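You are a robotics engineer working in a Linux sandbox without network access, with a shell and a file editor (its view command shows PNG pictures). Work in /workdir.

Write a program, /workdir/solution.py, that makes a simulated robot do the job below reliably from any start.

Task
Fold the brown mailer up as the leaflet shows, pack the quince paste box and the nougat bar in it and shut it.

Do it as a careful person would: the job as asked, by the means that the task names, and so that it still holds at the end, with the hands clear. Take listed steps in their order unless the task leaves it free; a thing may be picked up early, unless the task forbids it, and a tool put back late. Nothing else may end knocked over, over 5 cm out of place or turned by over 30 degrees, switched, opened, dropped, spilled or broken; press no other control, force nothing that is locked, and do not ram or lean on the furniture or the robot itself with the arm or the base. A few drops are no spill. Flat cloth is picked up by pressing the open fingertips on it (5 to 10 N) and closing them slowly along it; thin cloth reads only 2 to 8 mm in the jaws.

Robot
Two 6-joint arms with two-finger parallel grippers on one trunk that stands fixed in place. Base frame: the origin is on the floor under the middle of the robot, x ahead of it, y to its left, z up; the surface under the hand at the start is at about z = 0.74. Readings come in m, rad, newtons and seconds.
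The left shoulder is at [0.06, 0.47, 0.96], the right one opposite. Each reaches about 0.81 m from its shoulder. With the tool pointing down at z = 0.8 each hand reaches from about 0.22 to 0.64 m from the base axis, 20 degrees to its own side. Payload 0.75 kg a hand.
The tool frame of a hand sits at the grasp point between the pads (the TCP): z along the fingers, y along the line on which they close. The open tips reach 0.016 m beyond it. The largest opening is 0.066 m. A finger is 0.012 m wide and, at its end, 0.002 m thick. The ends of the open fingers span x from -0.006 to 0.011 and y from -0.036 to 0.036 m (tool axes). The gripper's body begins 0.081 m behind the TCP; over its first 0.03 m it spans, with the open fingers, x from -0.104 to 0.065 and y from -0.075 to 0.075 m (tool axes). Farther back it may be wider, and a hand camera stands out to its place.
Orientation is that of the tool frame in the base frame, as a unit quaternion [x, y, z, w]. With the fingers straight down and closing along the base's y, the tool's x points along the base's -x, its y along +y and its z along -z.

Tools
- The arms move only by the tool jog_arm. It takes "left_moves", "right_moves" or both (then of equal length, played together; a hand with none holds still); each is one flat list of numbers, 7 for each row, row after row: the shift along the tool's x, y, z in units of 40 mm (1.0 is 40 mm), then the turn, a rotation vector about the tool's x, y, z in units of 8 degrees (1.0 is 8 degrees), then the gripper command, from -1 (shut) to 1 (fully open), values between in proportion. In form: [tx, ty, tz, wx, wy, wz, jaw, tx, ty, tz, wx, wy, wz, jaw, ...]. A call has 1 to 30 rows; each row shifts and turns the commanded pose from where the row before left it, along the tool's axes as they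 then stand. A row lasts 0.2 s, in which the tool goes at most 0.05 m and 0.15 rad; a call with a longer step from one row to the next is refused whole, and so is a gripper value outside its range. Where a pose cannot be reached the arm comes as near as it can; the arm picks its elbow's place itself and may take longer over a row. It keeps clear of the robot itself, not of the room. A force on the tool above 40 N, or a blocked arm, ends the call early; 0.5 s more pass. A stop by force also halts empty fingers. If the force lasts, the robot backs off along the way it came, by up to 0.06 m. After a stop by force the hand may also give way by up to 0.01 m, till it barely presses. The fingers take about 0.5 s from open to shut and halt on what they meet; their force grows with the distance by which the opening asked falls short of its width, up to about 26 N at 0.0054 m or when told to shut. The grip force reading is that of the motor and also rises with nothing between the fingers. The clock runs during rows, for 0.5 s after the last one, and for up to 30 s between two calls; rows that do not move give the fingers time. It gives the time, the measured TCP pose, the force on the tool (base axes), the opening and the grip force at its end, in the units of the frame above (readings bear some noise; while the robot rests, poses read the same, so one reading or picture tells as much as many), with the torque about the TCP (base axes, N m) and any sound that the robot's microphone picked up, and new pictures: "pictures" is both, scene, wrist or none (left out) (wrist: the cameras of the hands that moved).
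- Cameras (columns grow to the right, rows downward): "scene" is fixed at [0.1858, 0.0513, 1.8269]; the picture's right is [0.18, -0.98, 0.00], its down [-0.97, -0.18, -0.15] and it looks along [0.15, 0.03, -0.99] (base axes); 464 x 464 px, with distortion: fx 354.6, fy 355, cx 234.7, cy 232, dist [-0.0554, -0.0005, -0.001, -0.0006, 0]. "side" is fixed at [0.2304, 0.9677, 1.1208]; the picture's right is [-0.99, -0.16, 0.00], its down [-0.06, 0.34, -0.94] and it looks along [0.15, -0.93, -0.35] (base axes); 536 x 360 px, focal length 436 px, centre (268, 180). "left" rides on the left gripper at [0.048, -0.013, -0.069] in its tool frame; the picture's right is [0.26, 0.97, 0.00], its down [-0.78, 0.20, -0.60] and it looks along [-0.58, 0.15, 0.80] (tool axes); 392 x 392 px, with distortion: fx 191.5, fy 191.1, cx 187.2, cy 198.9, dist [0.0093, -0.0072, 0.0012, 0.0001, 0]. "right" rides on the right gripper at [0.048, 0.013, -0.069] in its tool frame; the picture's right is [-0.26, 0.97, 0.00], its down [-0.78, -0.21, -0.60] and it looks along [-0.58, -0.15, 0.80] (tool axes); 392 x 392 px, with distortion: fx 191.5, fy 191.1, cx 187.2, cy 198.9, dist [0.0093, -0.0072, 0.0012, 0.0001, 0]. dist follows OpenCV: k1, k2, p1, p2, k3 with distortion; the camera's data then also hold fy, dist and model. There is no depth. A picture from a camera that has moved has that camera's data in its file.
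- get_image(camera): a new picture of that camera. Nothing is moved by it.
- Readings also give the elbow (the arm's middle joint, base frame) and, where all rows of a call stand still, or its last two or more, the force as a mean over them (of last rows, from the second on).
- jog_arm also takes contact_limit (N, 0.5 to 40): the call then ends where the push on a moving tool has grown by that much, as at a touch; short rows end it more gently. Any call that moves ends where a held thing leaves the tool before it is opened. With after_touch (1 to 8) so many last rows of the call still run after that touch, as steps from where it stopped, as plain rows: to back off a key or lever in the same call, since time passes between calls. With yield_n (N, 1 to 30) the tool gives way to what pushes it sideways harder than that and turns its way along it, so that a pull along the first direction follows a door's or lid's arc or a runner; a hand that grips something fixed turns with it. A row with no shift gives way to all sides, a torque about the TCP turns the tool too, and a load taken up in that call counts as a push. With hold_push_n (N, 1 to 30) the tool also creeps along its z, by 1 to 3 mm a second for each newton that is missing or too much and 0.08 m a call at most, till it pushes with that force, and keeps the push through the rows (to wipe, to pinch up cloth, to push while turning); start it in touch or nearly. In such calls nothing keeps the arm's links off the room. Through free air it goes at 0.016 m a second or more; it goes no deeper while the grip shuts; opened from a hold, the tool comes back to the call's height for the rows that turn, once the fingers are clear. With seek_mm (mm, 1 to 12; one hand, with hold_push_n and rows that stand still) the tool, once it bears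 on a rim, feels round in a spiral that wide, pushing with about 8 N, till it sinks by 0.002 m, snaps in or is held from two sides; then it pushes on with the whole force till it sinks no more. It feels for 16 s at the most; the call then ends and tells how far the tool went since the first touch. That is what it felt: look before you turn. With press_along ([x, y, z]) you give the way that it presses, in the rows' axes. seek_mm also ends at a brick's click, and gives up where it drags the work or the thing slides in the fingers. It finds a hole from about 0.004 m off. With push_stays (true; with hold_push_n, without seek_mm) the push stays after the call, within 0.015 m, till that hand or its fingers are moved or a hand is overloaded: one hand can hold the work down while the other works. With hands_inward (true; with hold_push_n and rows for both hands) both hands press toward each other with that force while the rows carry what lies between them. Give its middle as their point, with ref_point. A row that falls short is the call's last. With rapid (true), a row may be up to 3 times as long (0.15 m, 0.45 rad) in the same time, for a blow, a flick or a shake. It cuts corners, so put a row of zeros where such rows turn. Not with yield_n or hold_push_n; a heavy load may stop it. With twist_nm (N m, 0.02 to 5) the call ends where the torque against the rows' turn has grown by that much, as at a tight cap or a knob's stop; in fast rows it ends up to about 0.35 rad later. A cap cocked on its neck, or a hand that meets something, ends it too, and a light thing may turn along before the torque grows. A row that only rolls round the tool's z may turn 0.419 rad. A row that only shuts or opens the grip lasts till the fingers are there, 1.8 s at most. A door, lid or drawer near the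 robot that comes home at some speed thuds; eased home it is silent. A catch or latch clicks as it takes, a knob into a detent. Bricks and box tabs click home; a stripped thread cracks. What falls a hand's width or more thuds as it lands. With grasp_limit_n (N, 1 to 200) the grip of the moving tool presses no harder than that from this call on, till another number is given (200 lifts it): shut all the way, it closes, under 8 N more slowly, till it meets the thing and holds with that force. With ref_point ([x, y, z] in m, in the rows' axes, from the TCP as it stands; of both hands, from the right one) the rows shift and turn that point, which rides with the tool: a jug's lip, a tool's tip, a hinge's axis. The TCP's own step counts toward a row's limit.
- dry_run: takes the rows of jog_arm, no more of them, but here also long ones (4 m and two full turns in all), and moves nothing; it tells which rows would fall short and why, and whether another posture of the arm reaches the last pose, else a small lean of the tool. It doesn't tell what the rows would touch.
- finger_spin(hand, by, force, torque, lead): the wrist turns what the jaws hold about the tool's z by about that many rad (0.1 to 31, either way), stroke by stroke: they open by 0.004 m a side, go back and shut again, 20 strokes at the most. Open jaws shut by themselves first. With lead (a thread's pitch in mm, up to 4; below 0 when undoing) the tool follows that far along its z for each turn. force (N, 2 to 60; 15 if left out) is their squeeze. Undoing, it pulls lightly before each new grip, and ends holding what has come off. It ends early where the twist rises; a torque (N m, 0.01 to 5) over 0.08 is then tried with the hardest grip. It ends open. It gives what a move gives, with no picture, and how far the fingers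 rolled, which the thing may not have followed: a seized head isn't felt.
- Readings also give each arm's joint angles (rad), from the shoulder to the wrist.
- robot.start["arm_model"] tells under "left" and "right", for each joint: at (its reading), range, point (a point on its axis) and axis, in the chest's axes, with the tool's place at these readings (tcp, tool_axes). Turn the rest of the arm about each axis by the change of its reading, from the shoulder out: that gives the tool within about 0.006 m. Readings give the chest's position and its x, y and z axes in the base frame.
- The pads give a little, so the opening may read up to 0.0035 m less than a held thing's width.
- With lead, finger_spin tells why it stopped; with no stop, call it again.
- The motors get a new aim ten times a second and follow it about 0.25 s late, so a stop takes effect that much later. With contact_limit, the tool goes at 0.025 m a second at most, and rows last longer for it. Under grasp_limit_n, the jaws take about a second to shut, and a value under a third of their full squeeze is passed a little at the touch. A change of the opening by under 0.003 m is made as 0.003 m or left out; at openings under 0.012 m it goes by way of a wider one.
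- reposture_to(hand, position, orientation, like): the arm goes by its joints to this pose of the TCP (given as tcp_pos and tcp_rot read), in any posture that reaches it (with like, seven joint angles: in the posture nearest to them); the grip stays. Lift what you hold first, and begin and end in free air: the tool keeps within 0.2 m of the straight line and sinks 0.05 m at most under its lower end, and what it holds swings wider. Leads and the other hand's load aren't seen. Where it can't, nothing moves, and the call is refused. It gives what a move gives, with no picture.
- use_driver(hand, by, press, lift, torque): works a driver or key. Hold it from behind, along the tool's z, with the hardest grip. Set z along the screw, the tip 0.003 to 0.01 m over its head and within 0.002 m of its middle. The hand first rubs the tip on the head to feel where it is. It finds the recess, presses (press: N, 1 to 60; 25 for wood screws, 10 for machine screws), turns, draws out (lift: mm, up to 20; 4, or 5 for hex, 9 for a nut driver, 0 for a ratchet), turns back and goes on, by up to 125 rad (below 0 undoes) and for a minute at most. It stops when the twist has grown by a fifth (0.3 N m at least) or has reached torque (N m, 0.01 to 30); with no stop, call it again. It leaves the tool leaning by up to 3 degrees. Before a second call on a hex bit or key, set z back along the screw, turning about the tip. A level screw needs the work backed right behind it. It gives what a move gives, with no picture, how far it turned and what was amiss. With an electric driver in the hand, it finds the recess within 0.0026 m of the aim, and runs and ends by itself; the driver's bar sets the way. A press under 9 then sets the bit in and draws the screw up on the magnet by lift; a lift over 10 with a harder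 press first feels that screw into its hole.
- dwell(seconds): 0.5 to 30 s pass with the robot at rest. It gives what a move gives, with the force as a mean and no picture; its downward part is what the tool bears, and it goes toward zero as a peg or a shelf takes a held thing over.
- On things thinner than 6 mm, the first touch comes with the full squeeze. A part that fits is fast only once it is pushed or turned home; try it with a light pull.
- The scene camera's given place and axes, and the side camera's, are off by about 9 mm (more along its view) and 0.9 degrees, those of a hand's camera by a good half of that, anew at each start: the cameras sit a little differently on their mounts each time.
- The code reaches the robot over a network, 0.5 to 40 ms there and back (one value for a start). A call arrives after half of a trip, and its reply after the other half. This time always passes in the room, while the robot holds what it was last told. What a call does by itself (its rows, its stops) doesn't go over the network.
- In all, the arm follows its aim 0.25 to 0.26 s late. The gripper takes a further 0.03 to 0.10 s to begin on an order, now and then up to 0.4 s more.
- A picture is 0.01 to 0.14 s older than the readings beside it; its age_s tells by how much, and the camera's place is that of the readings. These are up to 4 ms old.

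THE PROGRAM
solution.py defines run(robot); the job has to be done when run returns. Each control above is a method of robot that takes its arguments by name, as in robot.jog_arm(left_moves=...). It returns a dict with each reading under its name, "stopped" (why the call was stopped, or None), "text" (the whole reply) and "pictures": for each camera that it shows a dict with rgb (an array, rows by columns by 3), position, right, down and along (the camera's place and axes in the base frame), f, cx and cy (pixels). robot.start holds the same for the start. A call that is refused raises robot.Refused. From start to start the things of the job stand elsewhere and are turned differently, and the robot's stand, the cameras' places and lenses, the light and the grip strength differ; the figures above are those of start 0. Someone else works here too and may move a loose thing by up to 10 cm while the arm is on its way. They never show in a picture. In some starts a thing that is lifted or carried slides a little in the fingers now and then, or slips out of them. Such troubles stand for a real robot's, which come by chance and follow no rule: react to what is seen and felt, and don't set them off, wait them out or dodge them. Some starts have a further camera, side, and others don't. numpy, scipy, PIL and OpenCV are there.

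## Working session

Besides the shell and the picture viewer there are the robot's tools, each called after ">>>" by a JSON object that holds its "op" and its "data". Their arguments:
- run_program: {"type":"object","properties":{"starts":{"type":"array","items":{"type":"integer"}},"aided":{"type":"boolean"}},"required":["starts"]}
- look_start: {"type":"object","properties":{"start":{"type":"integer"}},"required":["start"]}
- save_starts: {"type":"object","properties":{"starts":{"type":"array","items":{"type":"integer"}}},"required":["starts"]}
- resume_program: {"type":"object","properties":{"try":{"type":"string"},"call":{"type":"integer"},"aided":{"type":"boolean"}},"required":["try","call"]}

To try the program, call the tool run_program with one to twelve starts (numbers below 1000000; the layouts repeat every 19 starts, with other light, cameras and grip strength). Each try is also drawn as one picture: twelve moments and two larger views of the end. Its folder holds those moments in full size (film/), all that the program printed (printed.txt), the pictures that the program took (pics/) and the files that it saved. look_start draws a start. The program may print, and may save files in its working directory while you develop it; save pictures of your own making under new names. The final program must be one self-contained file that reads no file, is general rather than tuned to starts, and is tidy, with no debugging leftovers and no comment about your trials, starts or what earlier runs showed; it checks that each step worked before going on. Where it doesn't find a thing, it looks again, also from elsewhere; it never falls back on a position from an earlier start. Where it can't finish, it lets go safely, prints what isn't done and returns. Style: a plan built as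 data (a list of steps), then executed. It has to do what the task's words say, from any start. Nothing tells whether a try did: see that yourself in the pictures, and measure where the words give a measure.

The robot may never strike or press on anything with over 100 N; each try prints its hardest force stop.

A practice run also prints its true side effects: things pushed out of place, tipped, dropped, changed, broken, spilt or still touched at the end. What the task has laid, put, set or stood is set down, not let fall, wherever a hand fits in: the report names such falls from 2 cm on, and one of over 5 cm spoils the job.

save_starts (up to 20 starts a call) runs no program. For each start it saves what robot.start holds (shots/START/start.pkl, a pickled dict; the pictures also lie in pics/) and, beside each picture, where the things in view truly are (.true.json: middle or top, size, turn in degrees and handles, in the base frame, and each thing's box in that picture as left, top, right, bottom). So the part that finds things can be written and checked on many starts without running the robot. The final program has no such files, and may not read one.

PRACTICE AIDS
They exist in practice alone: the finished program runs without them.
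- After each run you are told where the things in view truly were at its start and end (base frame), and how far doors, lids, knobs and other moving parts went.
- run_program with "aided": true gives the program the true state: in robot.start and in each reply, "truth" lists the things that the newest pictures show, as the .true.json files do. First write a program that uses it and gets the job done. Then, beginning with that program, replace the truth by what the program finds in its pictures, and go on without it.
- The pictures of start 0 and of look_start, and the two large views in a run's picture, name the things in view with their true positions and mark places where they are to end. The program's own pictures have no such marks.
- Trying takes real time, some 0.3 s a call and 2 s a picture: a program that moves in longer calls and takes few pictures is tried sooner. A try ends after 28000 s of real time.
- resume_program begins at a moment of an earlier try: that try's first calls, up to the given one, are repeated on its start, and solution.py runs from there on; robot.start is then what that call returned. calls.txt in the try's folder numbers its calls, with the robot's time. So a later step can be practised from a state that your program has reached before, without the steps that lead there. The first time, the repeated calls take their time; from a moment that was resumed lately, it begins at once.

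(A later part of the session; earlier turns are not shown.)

View /workdir/v.png

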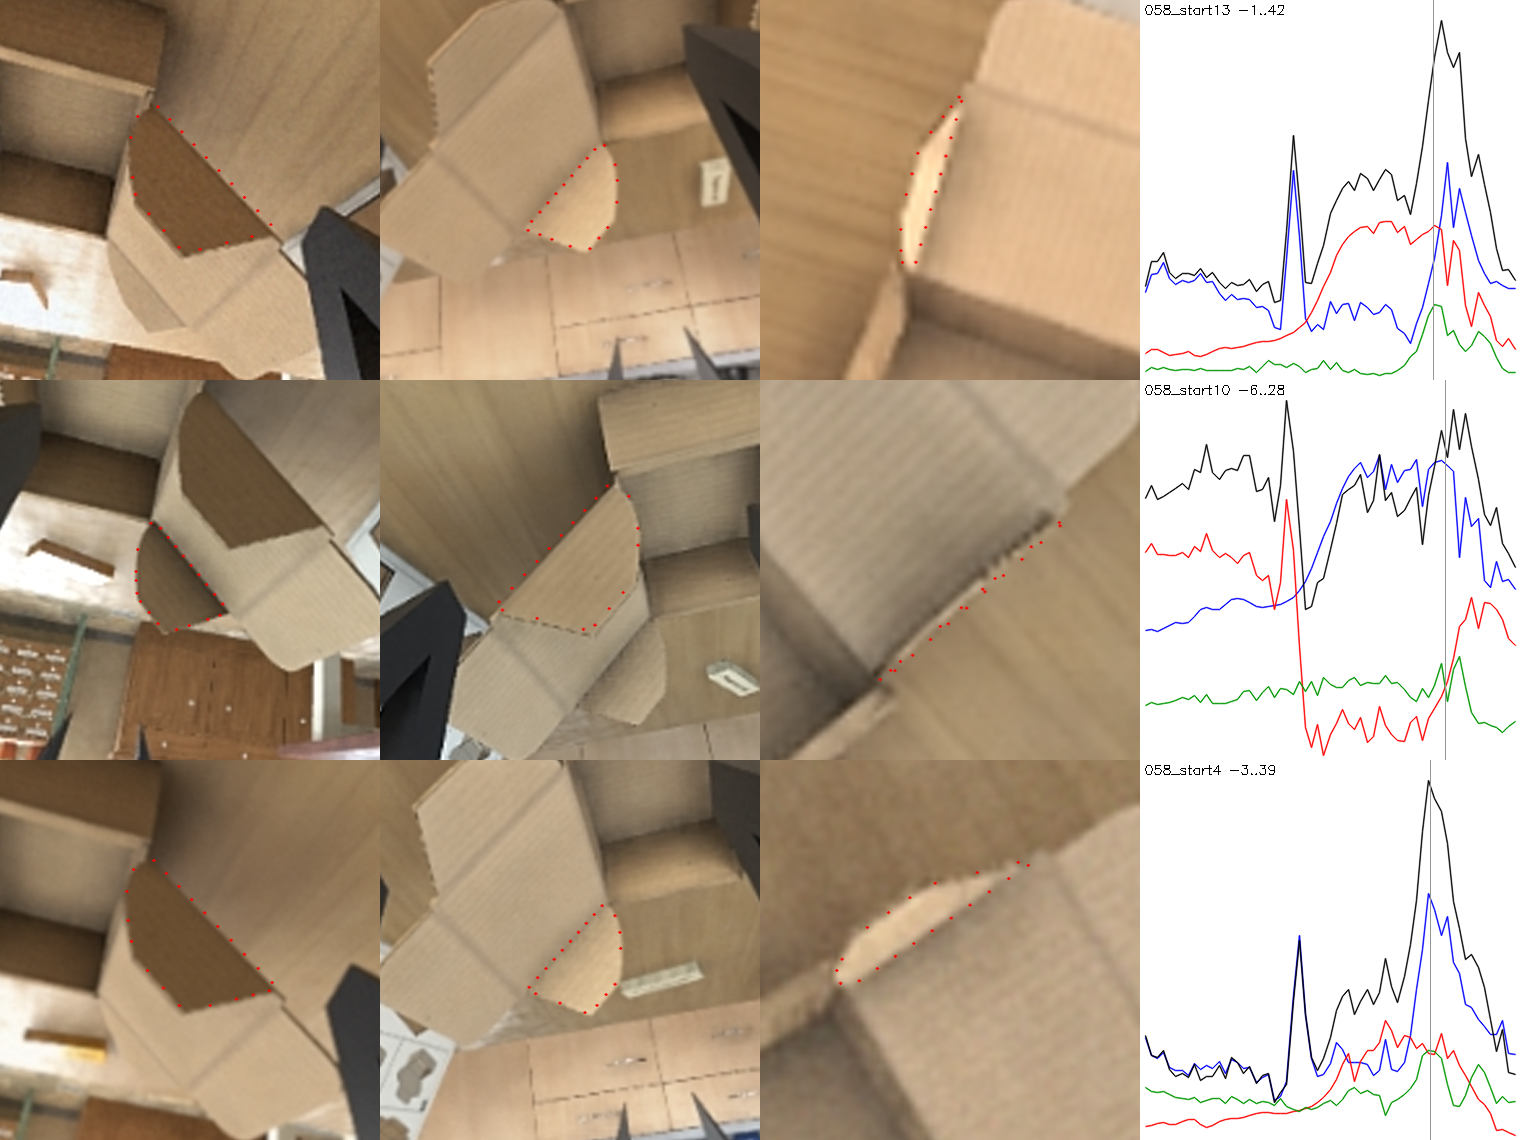

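```bash
cd /workdir && ls && wc -l src/*.py
```

```text
S.npy
__pycache__
cal7.pkl
cal9.pkl
ctl.py
deck.py
design.py
errm.py
errm2.py
errm3.py
fake.py
fits.pkl
flat.py
fr.py
fr2.py
fr3.py
gd.py
geo.py
kin.py
lg.sh
lib.py
lp.py
mk.sh
mkcal.py
mont.py
mv.py
o.sh
p3_v1.py
pics
reach.py
refine.py
runs
shots
sm.sh
solution.py
src
src_bak053
st.py
start0
t1.py
t10.py
t11.py
t2.py
t3.py
t4.py
t5.py
t6.py
t7.py
t8.py
t9.py
tc1.py
td.py
te1.py
te2.py
tr1.py
tv1.py
up.py
v
v.png
vis.py
  107 src/dev.py
  275 src/p1.py
  273 src/p2.py
  263 src/p3.py
  635 src/p4.py
  258 src/p5.py
 1811 total
```

```bash
cd /workdir && cat src/p1.py src/p2.py
```

```text
"""Fold the brown mailer, pack the quince paste box and the nougat bar in it and shut it.

The job is the list PLAN at the end of this file. Each step has an action and a test. After every
action the cameras measure the mailer's place and the angles of its creases, and the step is
repeated if its test fails.

Lengths are in mm, forces in N, joint angles in rad and all other angles in degrees. The mailer's
frame has its origin on the table under the middle of its floor, with x toward the lid. Actions
are written for the left side and mirrored for the right.
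"""
from collections import namedtuple
from copy import copy

import cv2
import numpy as np
from scipy.ndimage import map_coordinates, shift as shifted, uniform_filter1d
from scipy.optimize import least_squares
from scipy.spatial.transform import Rotation


class Trouble(Exception):
    """An action could not be carried through."""


# ---------------------------------------------------------------------------------------------
# Geometry

X, Y, Z = np.eye(3)
NO_FORCE = np.zeros(3)
TABLE = 740.0

# A waypoint: the point between the fingertips, the tool's axes, the opening of the jaws (None
# keeps it) and the force that the fingertips are to exert.
Way = namedtuple('Way', 'point axes gap force', defaults=(None, NO_FORCE))


def vec(*values):
    return np.array(values, float)


def turn(axis, degrees):
    return cv2.Rodrigues(np.radians(degrees) * np.asarray(axis, float))[0]


def rotvec(matrix):
    return Rotation.from_matrix(matrix).as_rotvec()


def slope(direction, degrees):
    """The level unit vector `direction`, raised by an angle."""
    return direction * np.cos(np.radians(degrees)) + Z * np.sin(np.radians(degrees))


def lean(azimuth, tilt, roll):
    """Tool axes: fingers down, rolled about the vertical, then tilted to point toward azimuth."""
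    return turn(turn(Z, azimuth) @ -Y, tilt) @ turn(Z, roll) @ np.diag([-1.0, 1, -1])


def facing(outward, tilt, finger=1):
    """Tool axes that close along `outward`, tilted inward, with that finger on the outside."""
    z, y = -slope(outward, 90 - tilt), finger * slope(outward, -tilt)
    return np.c_[np.cross(y, z), y, z]


def by_finger(point, axes, finger, gap, force=NO_FORCE):
    """The waypoint that puts the tip of one finger (+1 or -1 along the tool's y) at a point."""
    return Way(point - axes[:, 1] * finger * gap / 2, axes, gap, force)


# ---------------------------------------------------------------------------------------------
# The arms

SIDES = {'left': 1, 'right': -1}
OPEN = 66.0


class Arm:
    """One arm: its kinematics, its measured errors, and the commands that offset its softness."""

    LIMITS = np.array([[-3.054, -1.815, 0.035, -3.054, -1.833, -3.054],
                       [3.054, 1.222, 3.107, 3.054, 2.199, 3.054]])
    UPPER, FORE, HAND = vec(59.55, 0, 300), 300.0, 199.7
    TIP = vec(3.5, 0, 13.7)
    STIFFNESS = vec(185, 280, 240, 100, 120, 60)
    SAG = np.radians([0, -0.181, -0.116, -0.5, -0.3, 0])
    FRICTION = np.radians([0.17, 0.45, 0.52, 0.22, 0.285, 0.22])
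    LOADED_FRICTION = np.radians([0, 0.103, 0, 0, 0, 0])
    # Spread of the errors: camera place and turn, joint offsets, base place and turn.
    ERROR_SPREAD = np.r_[[4] * 3, [0.01] * 3, [0.03] * 6, [6] * 3, [0.01] * 3]

    def __init__(self, name, reply):
        self.name, self.side = name, SIDES[name]
        self.shoulder = vec(60, 470 * self.side, 960)
        self.errors = np.zeros(18)
        self.read(reply)
        place, axes = camera_pose(reply['pictures'][name])
        _, _, tcp, tool = self.chain(self.joints)
        self.mount = (place - tcp) @ tool, tool.T @ axes
        self.gap = OPEN
        self.trend = np.zeros(6)
        self.stay()

    def read(self, reply):
        tcp = 1000 * np.array(reply[self.name + '_tcp_pos'])
        self.joints = self.inverse(tcp, Rotation.from_quat(reply[self.name + '_tcp_rot']).as_matrix())
        if self.joints is None:
            self.joints = np.delete(reply[self.name + '_joint angles'], 2)
        self.width = 1000 * reply[self.name + '_grip_width']
        self.load = np.linalg.norm(reply[self.name + '_contact_force'])

    def chain(self, q):
        """Points and axes of the joints, the TCP and the tool's axes at joint angles q."""
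        spin, q = -self.side * Z, np.degrees(q)
        base = turn(spin, q[0])
        upper = base @ turn(Y, q[1])
        fore = upper @ turn(Y, q[2])
        rolled = fore @ turn(spin, q[3])
        hand = rolled @ turn(Y, q[4])
        elbow = self.shoulder + upper @ self.UPPER
        wrist = elbow + fore[:, 2] * self.FORE
        points = np.repeat([self.shoulder, elbow, wrist], 2, axis=0)
        axes = np.array([spin, base[:, 1], base[:, 1], fore @ spin, rolled[:, 1], hand @ spin])
        return points, axes, wrist + hand[:, 2] * self.HAND, hand @ turn(spin, q[5])

    def inverse(self, tcp, tool):
        wrist = tcp - tool[:, 2] * self.HAND - self.shoulder
        a, b, d = np.linalg.norm(self.UPPER), self.FORE, np.linalg.norm(wrist)
        if d >= a + b:
            return None
        heading, tilt = np.arctan2(wrist[1], wrist[0]), np.arccos(wrist[2] / d)
        upper = tilt - np.arccos((a * a + d * d - b * b) / (2 * a * d)) - np.arcsin(self.UPPER[0] / a)
        fore = tilt + np.arccos((b * b + d * d - a * a) / (2 * b * d))
        rest = (turn(Z, np.degrees(heading)) @ turn(Y, np.degrees(fore))).T @ tool
        return vec(-self.side * heading, upper, fore - upper,
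                   -self.side * np.arctan2(rest[1, 2], rest[0, 2]), np.arccos(np.clip(rest[2, 2], -1, 1)),
                   -self.side * np.arctan2(rest[2, 1], -rest[2, 0]))

    def true_tool(self, q, errors):
        _, _, tcp, tool = self.chain(q + errors[6:12])
        foot, twist = self.shoulder - 160 * Z, cv2.Rodrigues(errors[15:])[0]
        return foot + twist @ (tcp - foot) + errors[12:15], twist @ tool

    def camera(self, q, errors):
        tcp, tool = self.true_tool(q, errors)
        return tcp + tool @ (self.mount[0] + errors[:3]), tool @ cv2.Rodrigues(errors[3:6])[0] @ self.mount[1]

    def fingertips(self, q):
        tcp, tool = self.true_tool(q, self.errors)
        return tcp + tool @ self.TIP, tool

    def solve(self, point, axes):
        """The joint readings at which the fingertips truly have this pose."""
        foot, twist = self.shoulder - 160 * Z, cv2.Rodrigues(self.errors[15:])[0]
        q = self.inverse(foot + (point - axes @ self.TIP - self.errors[12:15] - foot) @ twist, twist.T @ axes)
        if q is not None:
            q = q - self.errors[6:12]
            if (q > self.LIMITS[0] + 0.01).all() and (q < self.LIMITS[1] - 0.01).all():
                return q
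        raise Trouble(f'the {self.name} hand cannot reach its place')

    def command_for(self, q, force, trend):
        """The TCP command that holds joint angles q against weight, friction and a force."""
        points, axes, tcp, tool = self.chain(q)
        masses = ((7.84, points[0:4].mean(0), 2), (7.84, points[2:6].mean(0), 4),
                  (8.82, points[4] + tool @ vec(-10, 0, 90), 6))
        weight = np.zeros(6)
        for newtons, centre, joints in masses:
            weight[:joints] -= newtons * np.cross(axes, centre - points)[:joints, 2] / 1000
        load = np.cross(axes, tcp + tool @ self.TIP - points) @ force / 1000
        friction = trend * (self.FRICTION + self.LOADED_FRICTION * abs(weight))
        return self.chain(q + self.SAG * weight + friction + load / self.STIFFNESS)[2:]

    def stay(self):
        """Take the place where the arm has come to rest as its goal."""
        self.aim, self.force = self.joints, np.zeros(3)
        self.goal = self.fingertips(self.joints)
        self.command = self.command_for(self.joints, self.force, 0)

    def stages(self, ways, step, sweep):
        """Joint angles, force and opening on the way through the waypoints, step and sweep apart."""
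        stages, (point, axes), force, gap = [], self.goal, self.force, self.gap
        for way in ways:
            shift, spin = way.point - point, rotvec(axes.T @ way.axes)
            count = max(1, int(np.ceil(max(np.linalg.norm(shift) / step,
                                           np.degrees(np.linalg.norm(spin)) / sweep) - 1e-6)))
            gap = gap if way.gap is None else way.gap
            for part in np.arange(1, count + 1) / count:
                q = self.solve(point + shift * part, axes @ cv2.Rodrigues(spin * part)[0])
                stages.append((q, force + (way.force - force) * part, gap))
            point, axes, force = way.point, way.axes, way.force
        return stages

    def rows(self, stages):
        """Take the last stage as the goal, and return the rows for jog_arm that lead there."""
        self.goal, (_, self.force, self.gap) = self.fingertips(stages[-1][0]), stages[-1]
        rows = []
        for q, force, gap in stages:
            self.trend = np.clip(self.trend + np.degrees(q - self.aim) / 0.1, -1, 1)
            (start, tool), self.aim = self.command, q
            self.command = self.command_for(q, force, self.trend)
            shift, spin = self.command[0] - start, rotvec(tool.T @ self.command[1])
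            count = max(1, int(np.ceil(max(np.linalg.norm(shift) / 49, np.linalg.norm(spin) / 0.148))))
            for _ in range(count):
                rows.append([*(shift @ tool / count / 40), *(np.degrees(spin) / count / 8), 2 * gap / OPEN - 1])
                tool = tool @ cv2.Rodrigues(spin / count)[0]
        return rows

    def route(self, ways):
        """Waypoints in straight lines, with the wrist's joints turning evenly on the way."""
        route, point, start = [], self.goal[0], self.aim
        for way in ways:
            end = self.solve(way.point, way.axes)
            count = 1 + int(max(np.linalg.norm(way.point - point) / 34, abs(end - start).max() / 0.11))
            for part in np.arange(1, count + 1) / count:
                axes = self.fingertips(start + (end - start) * part)[1]
                route.append(way._replace(point=point + (way.point - point) * part, axes=axes))
            point, start = way.point, end
        return route


class Arms:
    """Both arms, moved through waypoints in the base frame."""

    def __init__(self, robot):
        self.robot = robot
        self.arm = {side: Arm(name, robot.start) for name, side in SIDES.items()}
        self.heard = ''

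    def call(self, tool, **arguments):
        try:
            reply = getattr(self.robot, tool)(**arguments)
        except self.robot.Refused as refusal:
            raise Trouble(f'{tool} was refused: {refusal}') from None
        for arm in self.arm.values():
            arm.read(reply)
        self.heard += str(reply.get('heard') or '')
        return reply

    def move(self, ways, step=30, sweep=7.5, resumes=3, **options):
        """Lead each arm in `ways` through its waypoints. A held card that snaps away in the
        fingers ends the call; so many times, both arms then go on to their goals."""
        stages = {arm: arm.stages(ways[arm], step, sweep) for arm in ways}
        rows = {arm: arm.rows(stages[arm]) for arm in ways}
        goals = {arm: [Way(*arm.goal, arm.gap, arm.force)] * 2 for arm in self.arm.values()}
        count = max(map(len, rows.values()))
        for arm in rows:
            rows[arm] += [[0] * 6 + rows[arm][-1][6:]] * (count - len(rows[arm]))
        for first in range(0, count, 30):
            moves = {arm.name + '_moves': np.ravel(rows[arm][first:first + 30]).tolist() for arm in rows}
            reply = self.call('jog_arm', pictures='none', **moves, **options)
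            if reply['stopped'] or 'out of reach' in reply['text']:
                for arm in self.arm.values() if reply['stopped'] else ways:
                    arm.stay()
                if resumes and 'held thing' in str(reply['stopped']):
                    return self.move(goals, step, sweep, resumes - 1)
                raise Trouble(reply['stopped'] or 'a hand fell short of its place')

    def travel(self, ways):
        self.move({arm: arm.route(ways[arm]) for arm in ways}, step=45, sweep=10)

    def settle(self, arm):
        """Send the command as a whole pose, so that the robot's and this program's agree."""
        tcp, tool = arm.command
        self.call('reposture_to', hand=arm.name, position=(tcp / 1000).tolist(),
                  orientation=Rotation.from_matrix(tool).as_quat().tolist(),
                  like=np.insert(arm.aim, 2, 0).tolist())

    def wait(self, seconds):
        self.call('dwell', seconds=seconds)

    def view(self, arm):
        picture = self.robot.get_image(camera=arm.name)['pictures'][arm.name]
        return View(picture, arm.camera(arm.joints, arm.errors))


# ---------------------------------------------------------------------------------------------
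# The mailer

CARD = 3.0

# A panel hangs on its parent by a crease through `pivot` along `axis`. Its outline runs
# anticlockwise in the flat blank; `free` lists the sides of the outline that are cut edges.
Panel = namedtuple('Panel', 'parent pivot axis outline free')


def box_outline(x0, x1, y0, y1):
    return [(x0, y0), (x1, y0), (x1, y1), (x0, y1)]


def make_panels():
    ear = [(59, 90), (116.3, 90), (114.5, 115.2), (100.8, 140.3), (63, 140.3), (59.2, 136.2)]
    wing = [(122, 82), (220.8, 82), (202.5, 134.4), (167, 134.4), (152.2, 124.7), (137.3, 112.7),
            (128.5, 102.6), (123.3, 92)]
    tuck = [(229, -76.2), (266, -76), (276.5, -72), (281.5, -66.3), (284, -59), (284, 59), (281.5, 66.3),
            (276.5, 72), (266, 76), (229, 76.2)]
    panels = {
        'floor': Panel(None, None, None, box_outline(-56.5, 56.5, -93.1, 93.1), []),
        'front': Panel('floor', -56.5 * X, Y, box_outline(-117.8, -56.5, -90, 90), [3]),
        'back': Panel('floor', 56.5 * X, -Y, box_outline(56.5, 119.8, -90, 90), []),
        'lid': Panel('back', 119.8 * X, -Y, box_outline(119.8, 229, -82, 82), []),
        'tuck': Panel('lid', 229 * X, -Y, tuck, range(9))}
    for side in (1, -1):
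        for name, parent, y, outline, flip, free in (
                ('front ear', 'front', 90, ear, -1, range(1, 6)),
                ('back ear', 'back', 90, ear, 1, range(1, 6)),
                ('wing', 'lid', 82, wing, 1, range(1, 8)),
                ('outer', 'floor', 93.1, box_outline(-57.3, 57.3, 93.1, 156.1), 1, [1, 3]),
                ('top', ('outer', side), 156.1, box_outline(-54, 54, 156.1, 163), 1, []),
                ('inner', ('top', side), 163, [(-53.3, 163), (53.3, 163), (50.5, 221.6), (-50.5, 221.6)], 1,
                 [1, 2, 3])):
            outline = [(flip * a, side * b) for a, b in outline]
            if flip * side < 0:
                outline, free = outline[:1] + outline[:0:-1], [len(outline) - 1 - i for i in free]
            panels[name, side] = Panel(parent, side * y * Y, side * X, outline, free)
    return panels


PANELS = make_panels()
SLOTS = [box_outline(x0, x0 + 23, y0, y0 + 4.2)[::-1] for x0 in (-41, 18) for y0 in (83.1, -87.3)]


def panel_frame(name, angles):
    """Origin and axes that take a panel from the flat blank to its place at these crease angles."""
    panel = PANELS[name]
    if panel.parent is None:
        return np.zeros(3), np.eye(3)
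    origin, axes = panel_frame(panel.parent, angles)
    fold, pivot = turn(panel.axis, angles.get(name, 0)), panel.pivot + Z * CARD / 2
    return origin + axes @ (pivot - fold @ pivot), axes @ fold


def on_panel(name, angles, point, axes=np.eye(3)):
    origin, frame = panel_frame(name, angles)
    return origin + frame @ point, frame @ axes


def floor_frame(pose):
    """Origin and axes of the mailer's frame for a pose (x, y, yaw)."""
    return vec(pose[0], pose[1], TABLE), turn(Z, pose[2])


def side_samples(outline, sides, spacing):
    """Points along some sides of a flat outline, with the outward normal at each."""
    points, normals = [np.zeros((0, 3))], [np.zeros((0, 3))]
    for i in sides:
        start, end = vec(*outline[i], 0), vec(*outline[(i + 1) % len(outline)], 0)
        length = np.linalg.norm(end - start)
        if length > 5:
            count, along = max(1, int((length - 2) / spacing)), (end - start) / length
            points.append(start + np.outer(1 + (np.arange(count) + 0.5) / count * (length - 2), along))
            normals.append(np.tile(np.cross(along, Z), (count, 1)))
    return np.vstack(points), np.vstack(normals)


def blank_edges():
    """Points on the cut edges of the flat blank's upper face, with their outward normals."""
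    parts = [side_samples(panel.outline, panel.free, 4) for panel in PANELS.values()]
    parts += [side_samples(slot, range(4), 4) for slot in SLOTS]
    points, normals = map(np.vstack, zip(*parts))
    notch = (points[:, 0] < -117) & (abs(points[:, 1]) < 12)
    tabs = (abs(points[:, 1]) > 221) & (abs(abs(points[:, 0]) - 29.5) < 12)
    return points[~(notch | tabs)] + Z * CARD, normals[~(notch | tabs)]


BLANK_POINTS, BLANK_NORMALS = blank_edges()


# ---------------------------------------------------------------------------------------------
# Pictures

def camera_pose(picture):
    left, _, right = np.linalg.svd(np.c_[picture['right'], picture['down'], picture['along']])
    return 1000 * np.array(picture['position'], float), left @ right


def nudged(pose, change):
    return pose[0] + change[:3], cv2.Rodrigues(np.array(change[3:], float))[0] @ pose[1]


class View:
    """A picture with its camera's lens and pose."""

    def __init__(self, picture, pose=None):
        self.pose = pose or camera_pose(picture)
        self.focal = vec(picture['f'], picture.get('fy', picture['f']))
        self.centre = vec(picture['cx'], picture['cy'])
        self.distortion = vec(*picture.get('dist', [0] * 5))
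        self.rgb = np.asarray(picture['rgb'], np.float32)
        # Card and wood differ most in blue. Both are warm in colour, unlike the robot.
        self.shade = cv2.GaussianBlur(np.log(self.rgb @ np.float32([0.1, 0.3, 0.6]) + 8), (0, 0), 0.6)
        red, _, blue = cv2.split(cv2.GaussianBlur(self.rgb, (0, 0), 1.0))
        warm = ((red - blue) / (red + 10) > 0.14) & (red > 25)
        self.warm = cv2.erode(warm.astype(np.float32), np.ones((3, 3), np.uint8))

    def project(self, points, pose=None):
        origin, axes = pose or self.pose
        local = (points - origin) @ axes
        x, y = np.moveaxis(local[..., :2] / np.maximum(local[..., 2:], 0.1), -1, 0)
        k1, k2, p1, p2, k3 = self.distortion
        r = np.minimum(x * x + y * y, 3.0)
        scale = 1 + r * (k1 + r * (k2 + r * k3))
        return self.centre + self.focal * np.stack([x * scale + 2 * p1 * x * y + p2 * (r + 2 * x * x),
                                                    y * scale + 2 * p2 * x * y + p1 * (r + 2 * y * y)], -1)

    def inside(self, pixels):
        return ((pixels > 3) & (pixels < np.array(self.shade.shape[::-1]) - 4)).all(-1)

    def plan(self, image, corner, size, grain, height):
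        """The image as a map of a level plane: rows along x and columns along y from a corner."""
        points = np.stack([*np.mgrid[:size[0], :size[1]] * grain, np.full(size, height)], -1) + [*corner, TABLE]
        return cv2.remap(image, self.project(points).astype(np.float32), None, cv2.INTER_LINEAR)

    def steps(self, points, tangents, normals, reach, pose=None):
        """Across each edge point, how much brighter the inner side is at offsets up to reach.
        Returns the pixels, their outward normals, the offsets and the steps."""
        pixels = self.project(points, pose)
        along = self.project(points + tangents, pose) - pixels
        along /= np.linalg.norm(along, axis=1)[:, None] + 1e-9
        across = along[:, ::-1] * [-1, 1]
        across *= np.sign(((self.project(points + normals, pose) - pixels) * across).sum(1))[:, None]
        offsets = np.arange(-reach - 1, reach + 1.01, 0.5)
        line = pixels[:, None] + across[:, None] * offsets[:, None]
        profile = np.mean([pick(self.shade, line + k * along[:, None]) for k in (-1, 0, 1)], 0)
        return pixels, across, offsets[1:-1], profile[:, :-2] - profile[:, 2:]


def pick(image, pixels):
    return map_coordinates(image, [pixels[..., 1], pixels[..., 0]], order=1, mode='nearest')


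def strongest(offsets, steps):
    """Offset and height of the clearest step near the middle of each row."""
    rows = np.arange(len(steps))
    merit = (np.minimum(steps, 0.12) + 0.05 * steps) * np.exp(-0.5 * (offsets / offsets[-2]) ** 2)
    best = 1 + merit[:, 1:-1].argmax(1)
    for _ in range(2):
        best = best + (steps[rows, best + 1] > steps[rows, best]) - (steps[rows, best - 1] > steps[rows, best])
        best = np.clip(best, 1, len(offsets) - 2)
    before, peak, after = (steps[rows, best + k] for k in (-1, 0, 1))
    part = np.clip(0.5 * (before - after) / np.minimum(before - 2 * peak + after, -1e-6), -1, 1)
    return offsets[best] + 0.5 * part, peak


def match_blank(view, guess, reach, scales):
    """Slide the flat blank's outline over a map of the table. Returns its best pose and scale."""
    grain, low, size = 2.0, vec(-170, -290), np.array([260, 290])
    corner, whole = guess[:2] + low - reach, tuple(size + 2 * int(reach / grain))
    shade = cv2.GaussianBlur(view.plan(view.shade, corner, whole, grain, CARD), (0, 0), 1.2)
    usable = cv2.erode(view.plan(view.warm, corner, whole, grain, CARD), np.ones((5, 5), np.uint8)) > 0.9
    fall = (-np.clip(np.dstack(np.gradient(shade)), -0.025, 0.025) * usable[..., None]).astype(np.float32)
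    best = -1, None, None
    for yaw in guess[2] + np.arange(-12, 12.1, 1.5):
        for scale in scales:
            template = np.zeros((*size, 2), np.float32)
            cells = np.round(((BLANK_POINTS @ turn(Z, yaw).T)[:, :2] * scale - low) / grain).astype(int)
            template[tuple(np.clip(cells, 0, size - 1).T)] = (BLANK_NORMALS @ turn(Z, yaw).T)[:, :2]
            _, score, _, cell = cv2.minMaxLoc(cv2.matchTemplate(fall, template, cv2.TM_CCORR))
            if score > best[0]:
                best = score, vec(*(guess[:2] - reach + grain * np.array(cell[::-1])), yaw), scale
    return best[1:]


def seek_blank(view, pose, scales):
    """Roughly where the camera must have been for the flat blank to lie at `pose`."""
    origin, axes = floor_frame(pose)
    seen, scale = match_blank(view, pose, 70, scales)
    pixels = view.project((BLANK_POINTS * [scale, scale, 1]) @ turn(Z, seen[2]).T + floor_frame(seen)[0])
    keep = view.inside(pixels)
    if keep.sum() < 60:
        return view.pose
    points = BLANK_POINTS[keep] @ axes.T + origin
    return nudged(view.pose, least_squares(
        lambda change: np.ravel(view.project(points, nudged(view.pose, change)) - pixels[keep]),
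        np.zeros(6), x_scale='jac').x)


Sighting = namedtuple('Sighting', 'camera weight')


def sight_blank(view, pose, camera, reaches):
    """Exactly where the camera must have been for the flat blank to lie at `pose`, and how well
    each direction of that is known; None if the blank is not seen clearly."""
    origin, axes = floor_frame(pose)
    points, normals = BLANK_POINTS @ axes.T + origin, BLANK_NORMALS @ axes.T
    for reach in reaches:
        pixels, across, offsets, steps = view.steps(points, np.cross(normals, Z), normals, reach, camera)
        offset, height = strongest(offsets, steps)
        pixels = pixels + across * offset[:, None]
        warmth = pick(view.warm, pixels - 2.5 * across) + pick(view.warm, pixels + 5 * across)
        clear = view.inside(pixels) & (warmth > 1.9)
        keep = clear & (height > 0.02)
        if keep.sum() < 40:
            return None

        def misfit(change):
            miss = view.project(points[keep], nudged(camera, change)) - pixels[keep]
            return np.r_[(miss * across[keep]).sum(1), change[:3] * 0.03, change[3:] * 5]

        result = least_squares(misfit, np.zeros(6), loss='cauchy', f_scale=reach / 4, x_scale='jac')
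        camera = nudged(camera, result.x)
    if (abs(result.fun[:-6]) < 0.8).sum() < 0.5 * clear.sum():
        return None
    slopes = result.jac[:-6]
    return Sighting(camera, np.linalg.cholesky(slopes.T @ slopes * 20 / len(slopes) + 1e-9 * np.eye(6)).T)


def fit_errors(arms, sightings, guess):
    """The arms' errors and the blank's pose that best explain the sightings (arm, joints, sighting),
    which were made with the blank assumed at `guess`."""
    origin, axes = floor_frame(guess)

    def unpack(values):
        errors = {arm: values[18 * i:18 * i + 18] * Arm.ERROR_SPREAD for i, arm in enumerate(arms)}
        return errors, guess + values[-3:] * [20, 20, 2]

    def misfit(values):
        errors, pose = unpack(values)
        new_origin, new_axes = floor_frame(pose)
        back, misses = axes @ new_axes.T, [0.5 * values]
        for arm, joints, (camera, weight) in sightings:
            place, frame = arm.camera(joints, errors[arm])
            twist = cv2.Rodrigues(back @ frame @ camera[1].T)[0].ravel()
            miss = weight @ np.r_[origin + back @ (place - new_origin) - camera[0], twist]
            misses.append(miss / (1 + miss @ miss / 100) ** 0.25)
        return np.concatenate(misses)

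    result = least_squares(misfit, np.zeros(18 * len(arms) + 3), max_nfev=25)
    return (*unpack(result.x), np.linalg.norm(result.fun[len(result.x):].reshape(-1, 6), axis=1))


def measure_arms(arms, shots, pose):
    """The arms' errors and the blank's pose from pictures (arm, joints, view) of the flat blank.
    Each fit helps to find the blank in the pictures where it was missed before."""
    cameras = [seek_blank(view, pose, np.arange(0.85, 1.16, 0.05)) for _, _, view in shots]
    for reaches in ((10, 7, 5, 4, 3, 2, 2), (7, 5, 4, 3, 2, 2), (4, 3, 2, 2)):
        sightings = [(arm, joints, sight_blank(view, pose, camera, reaches))
                     for (arm, joints, view), camera in zip(shots, cameras)]
        sightings = [each for each in sightings if each[2]]
        if len(sightings) < 4:
            raise Trouble('the hands do not see the blank')
        errors, pose, misses = fit_errors(arms, sightings, pose)
        cameras = [arm.camera(joints, errors[arm]) for arm, joints, _ in shots]
    agreed = [arm for (arm, _, _), miss in zip(sightings, misses) if miss < 6]
    if min(agreed.count(arm) for arm in arms) < 6:
        raise Trouble('the cameras do not agree on where the blank lies')
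    return errors, pose
```

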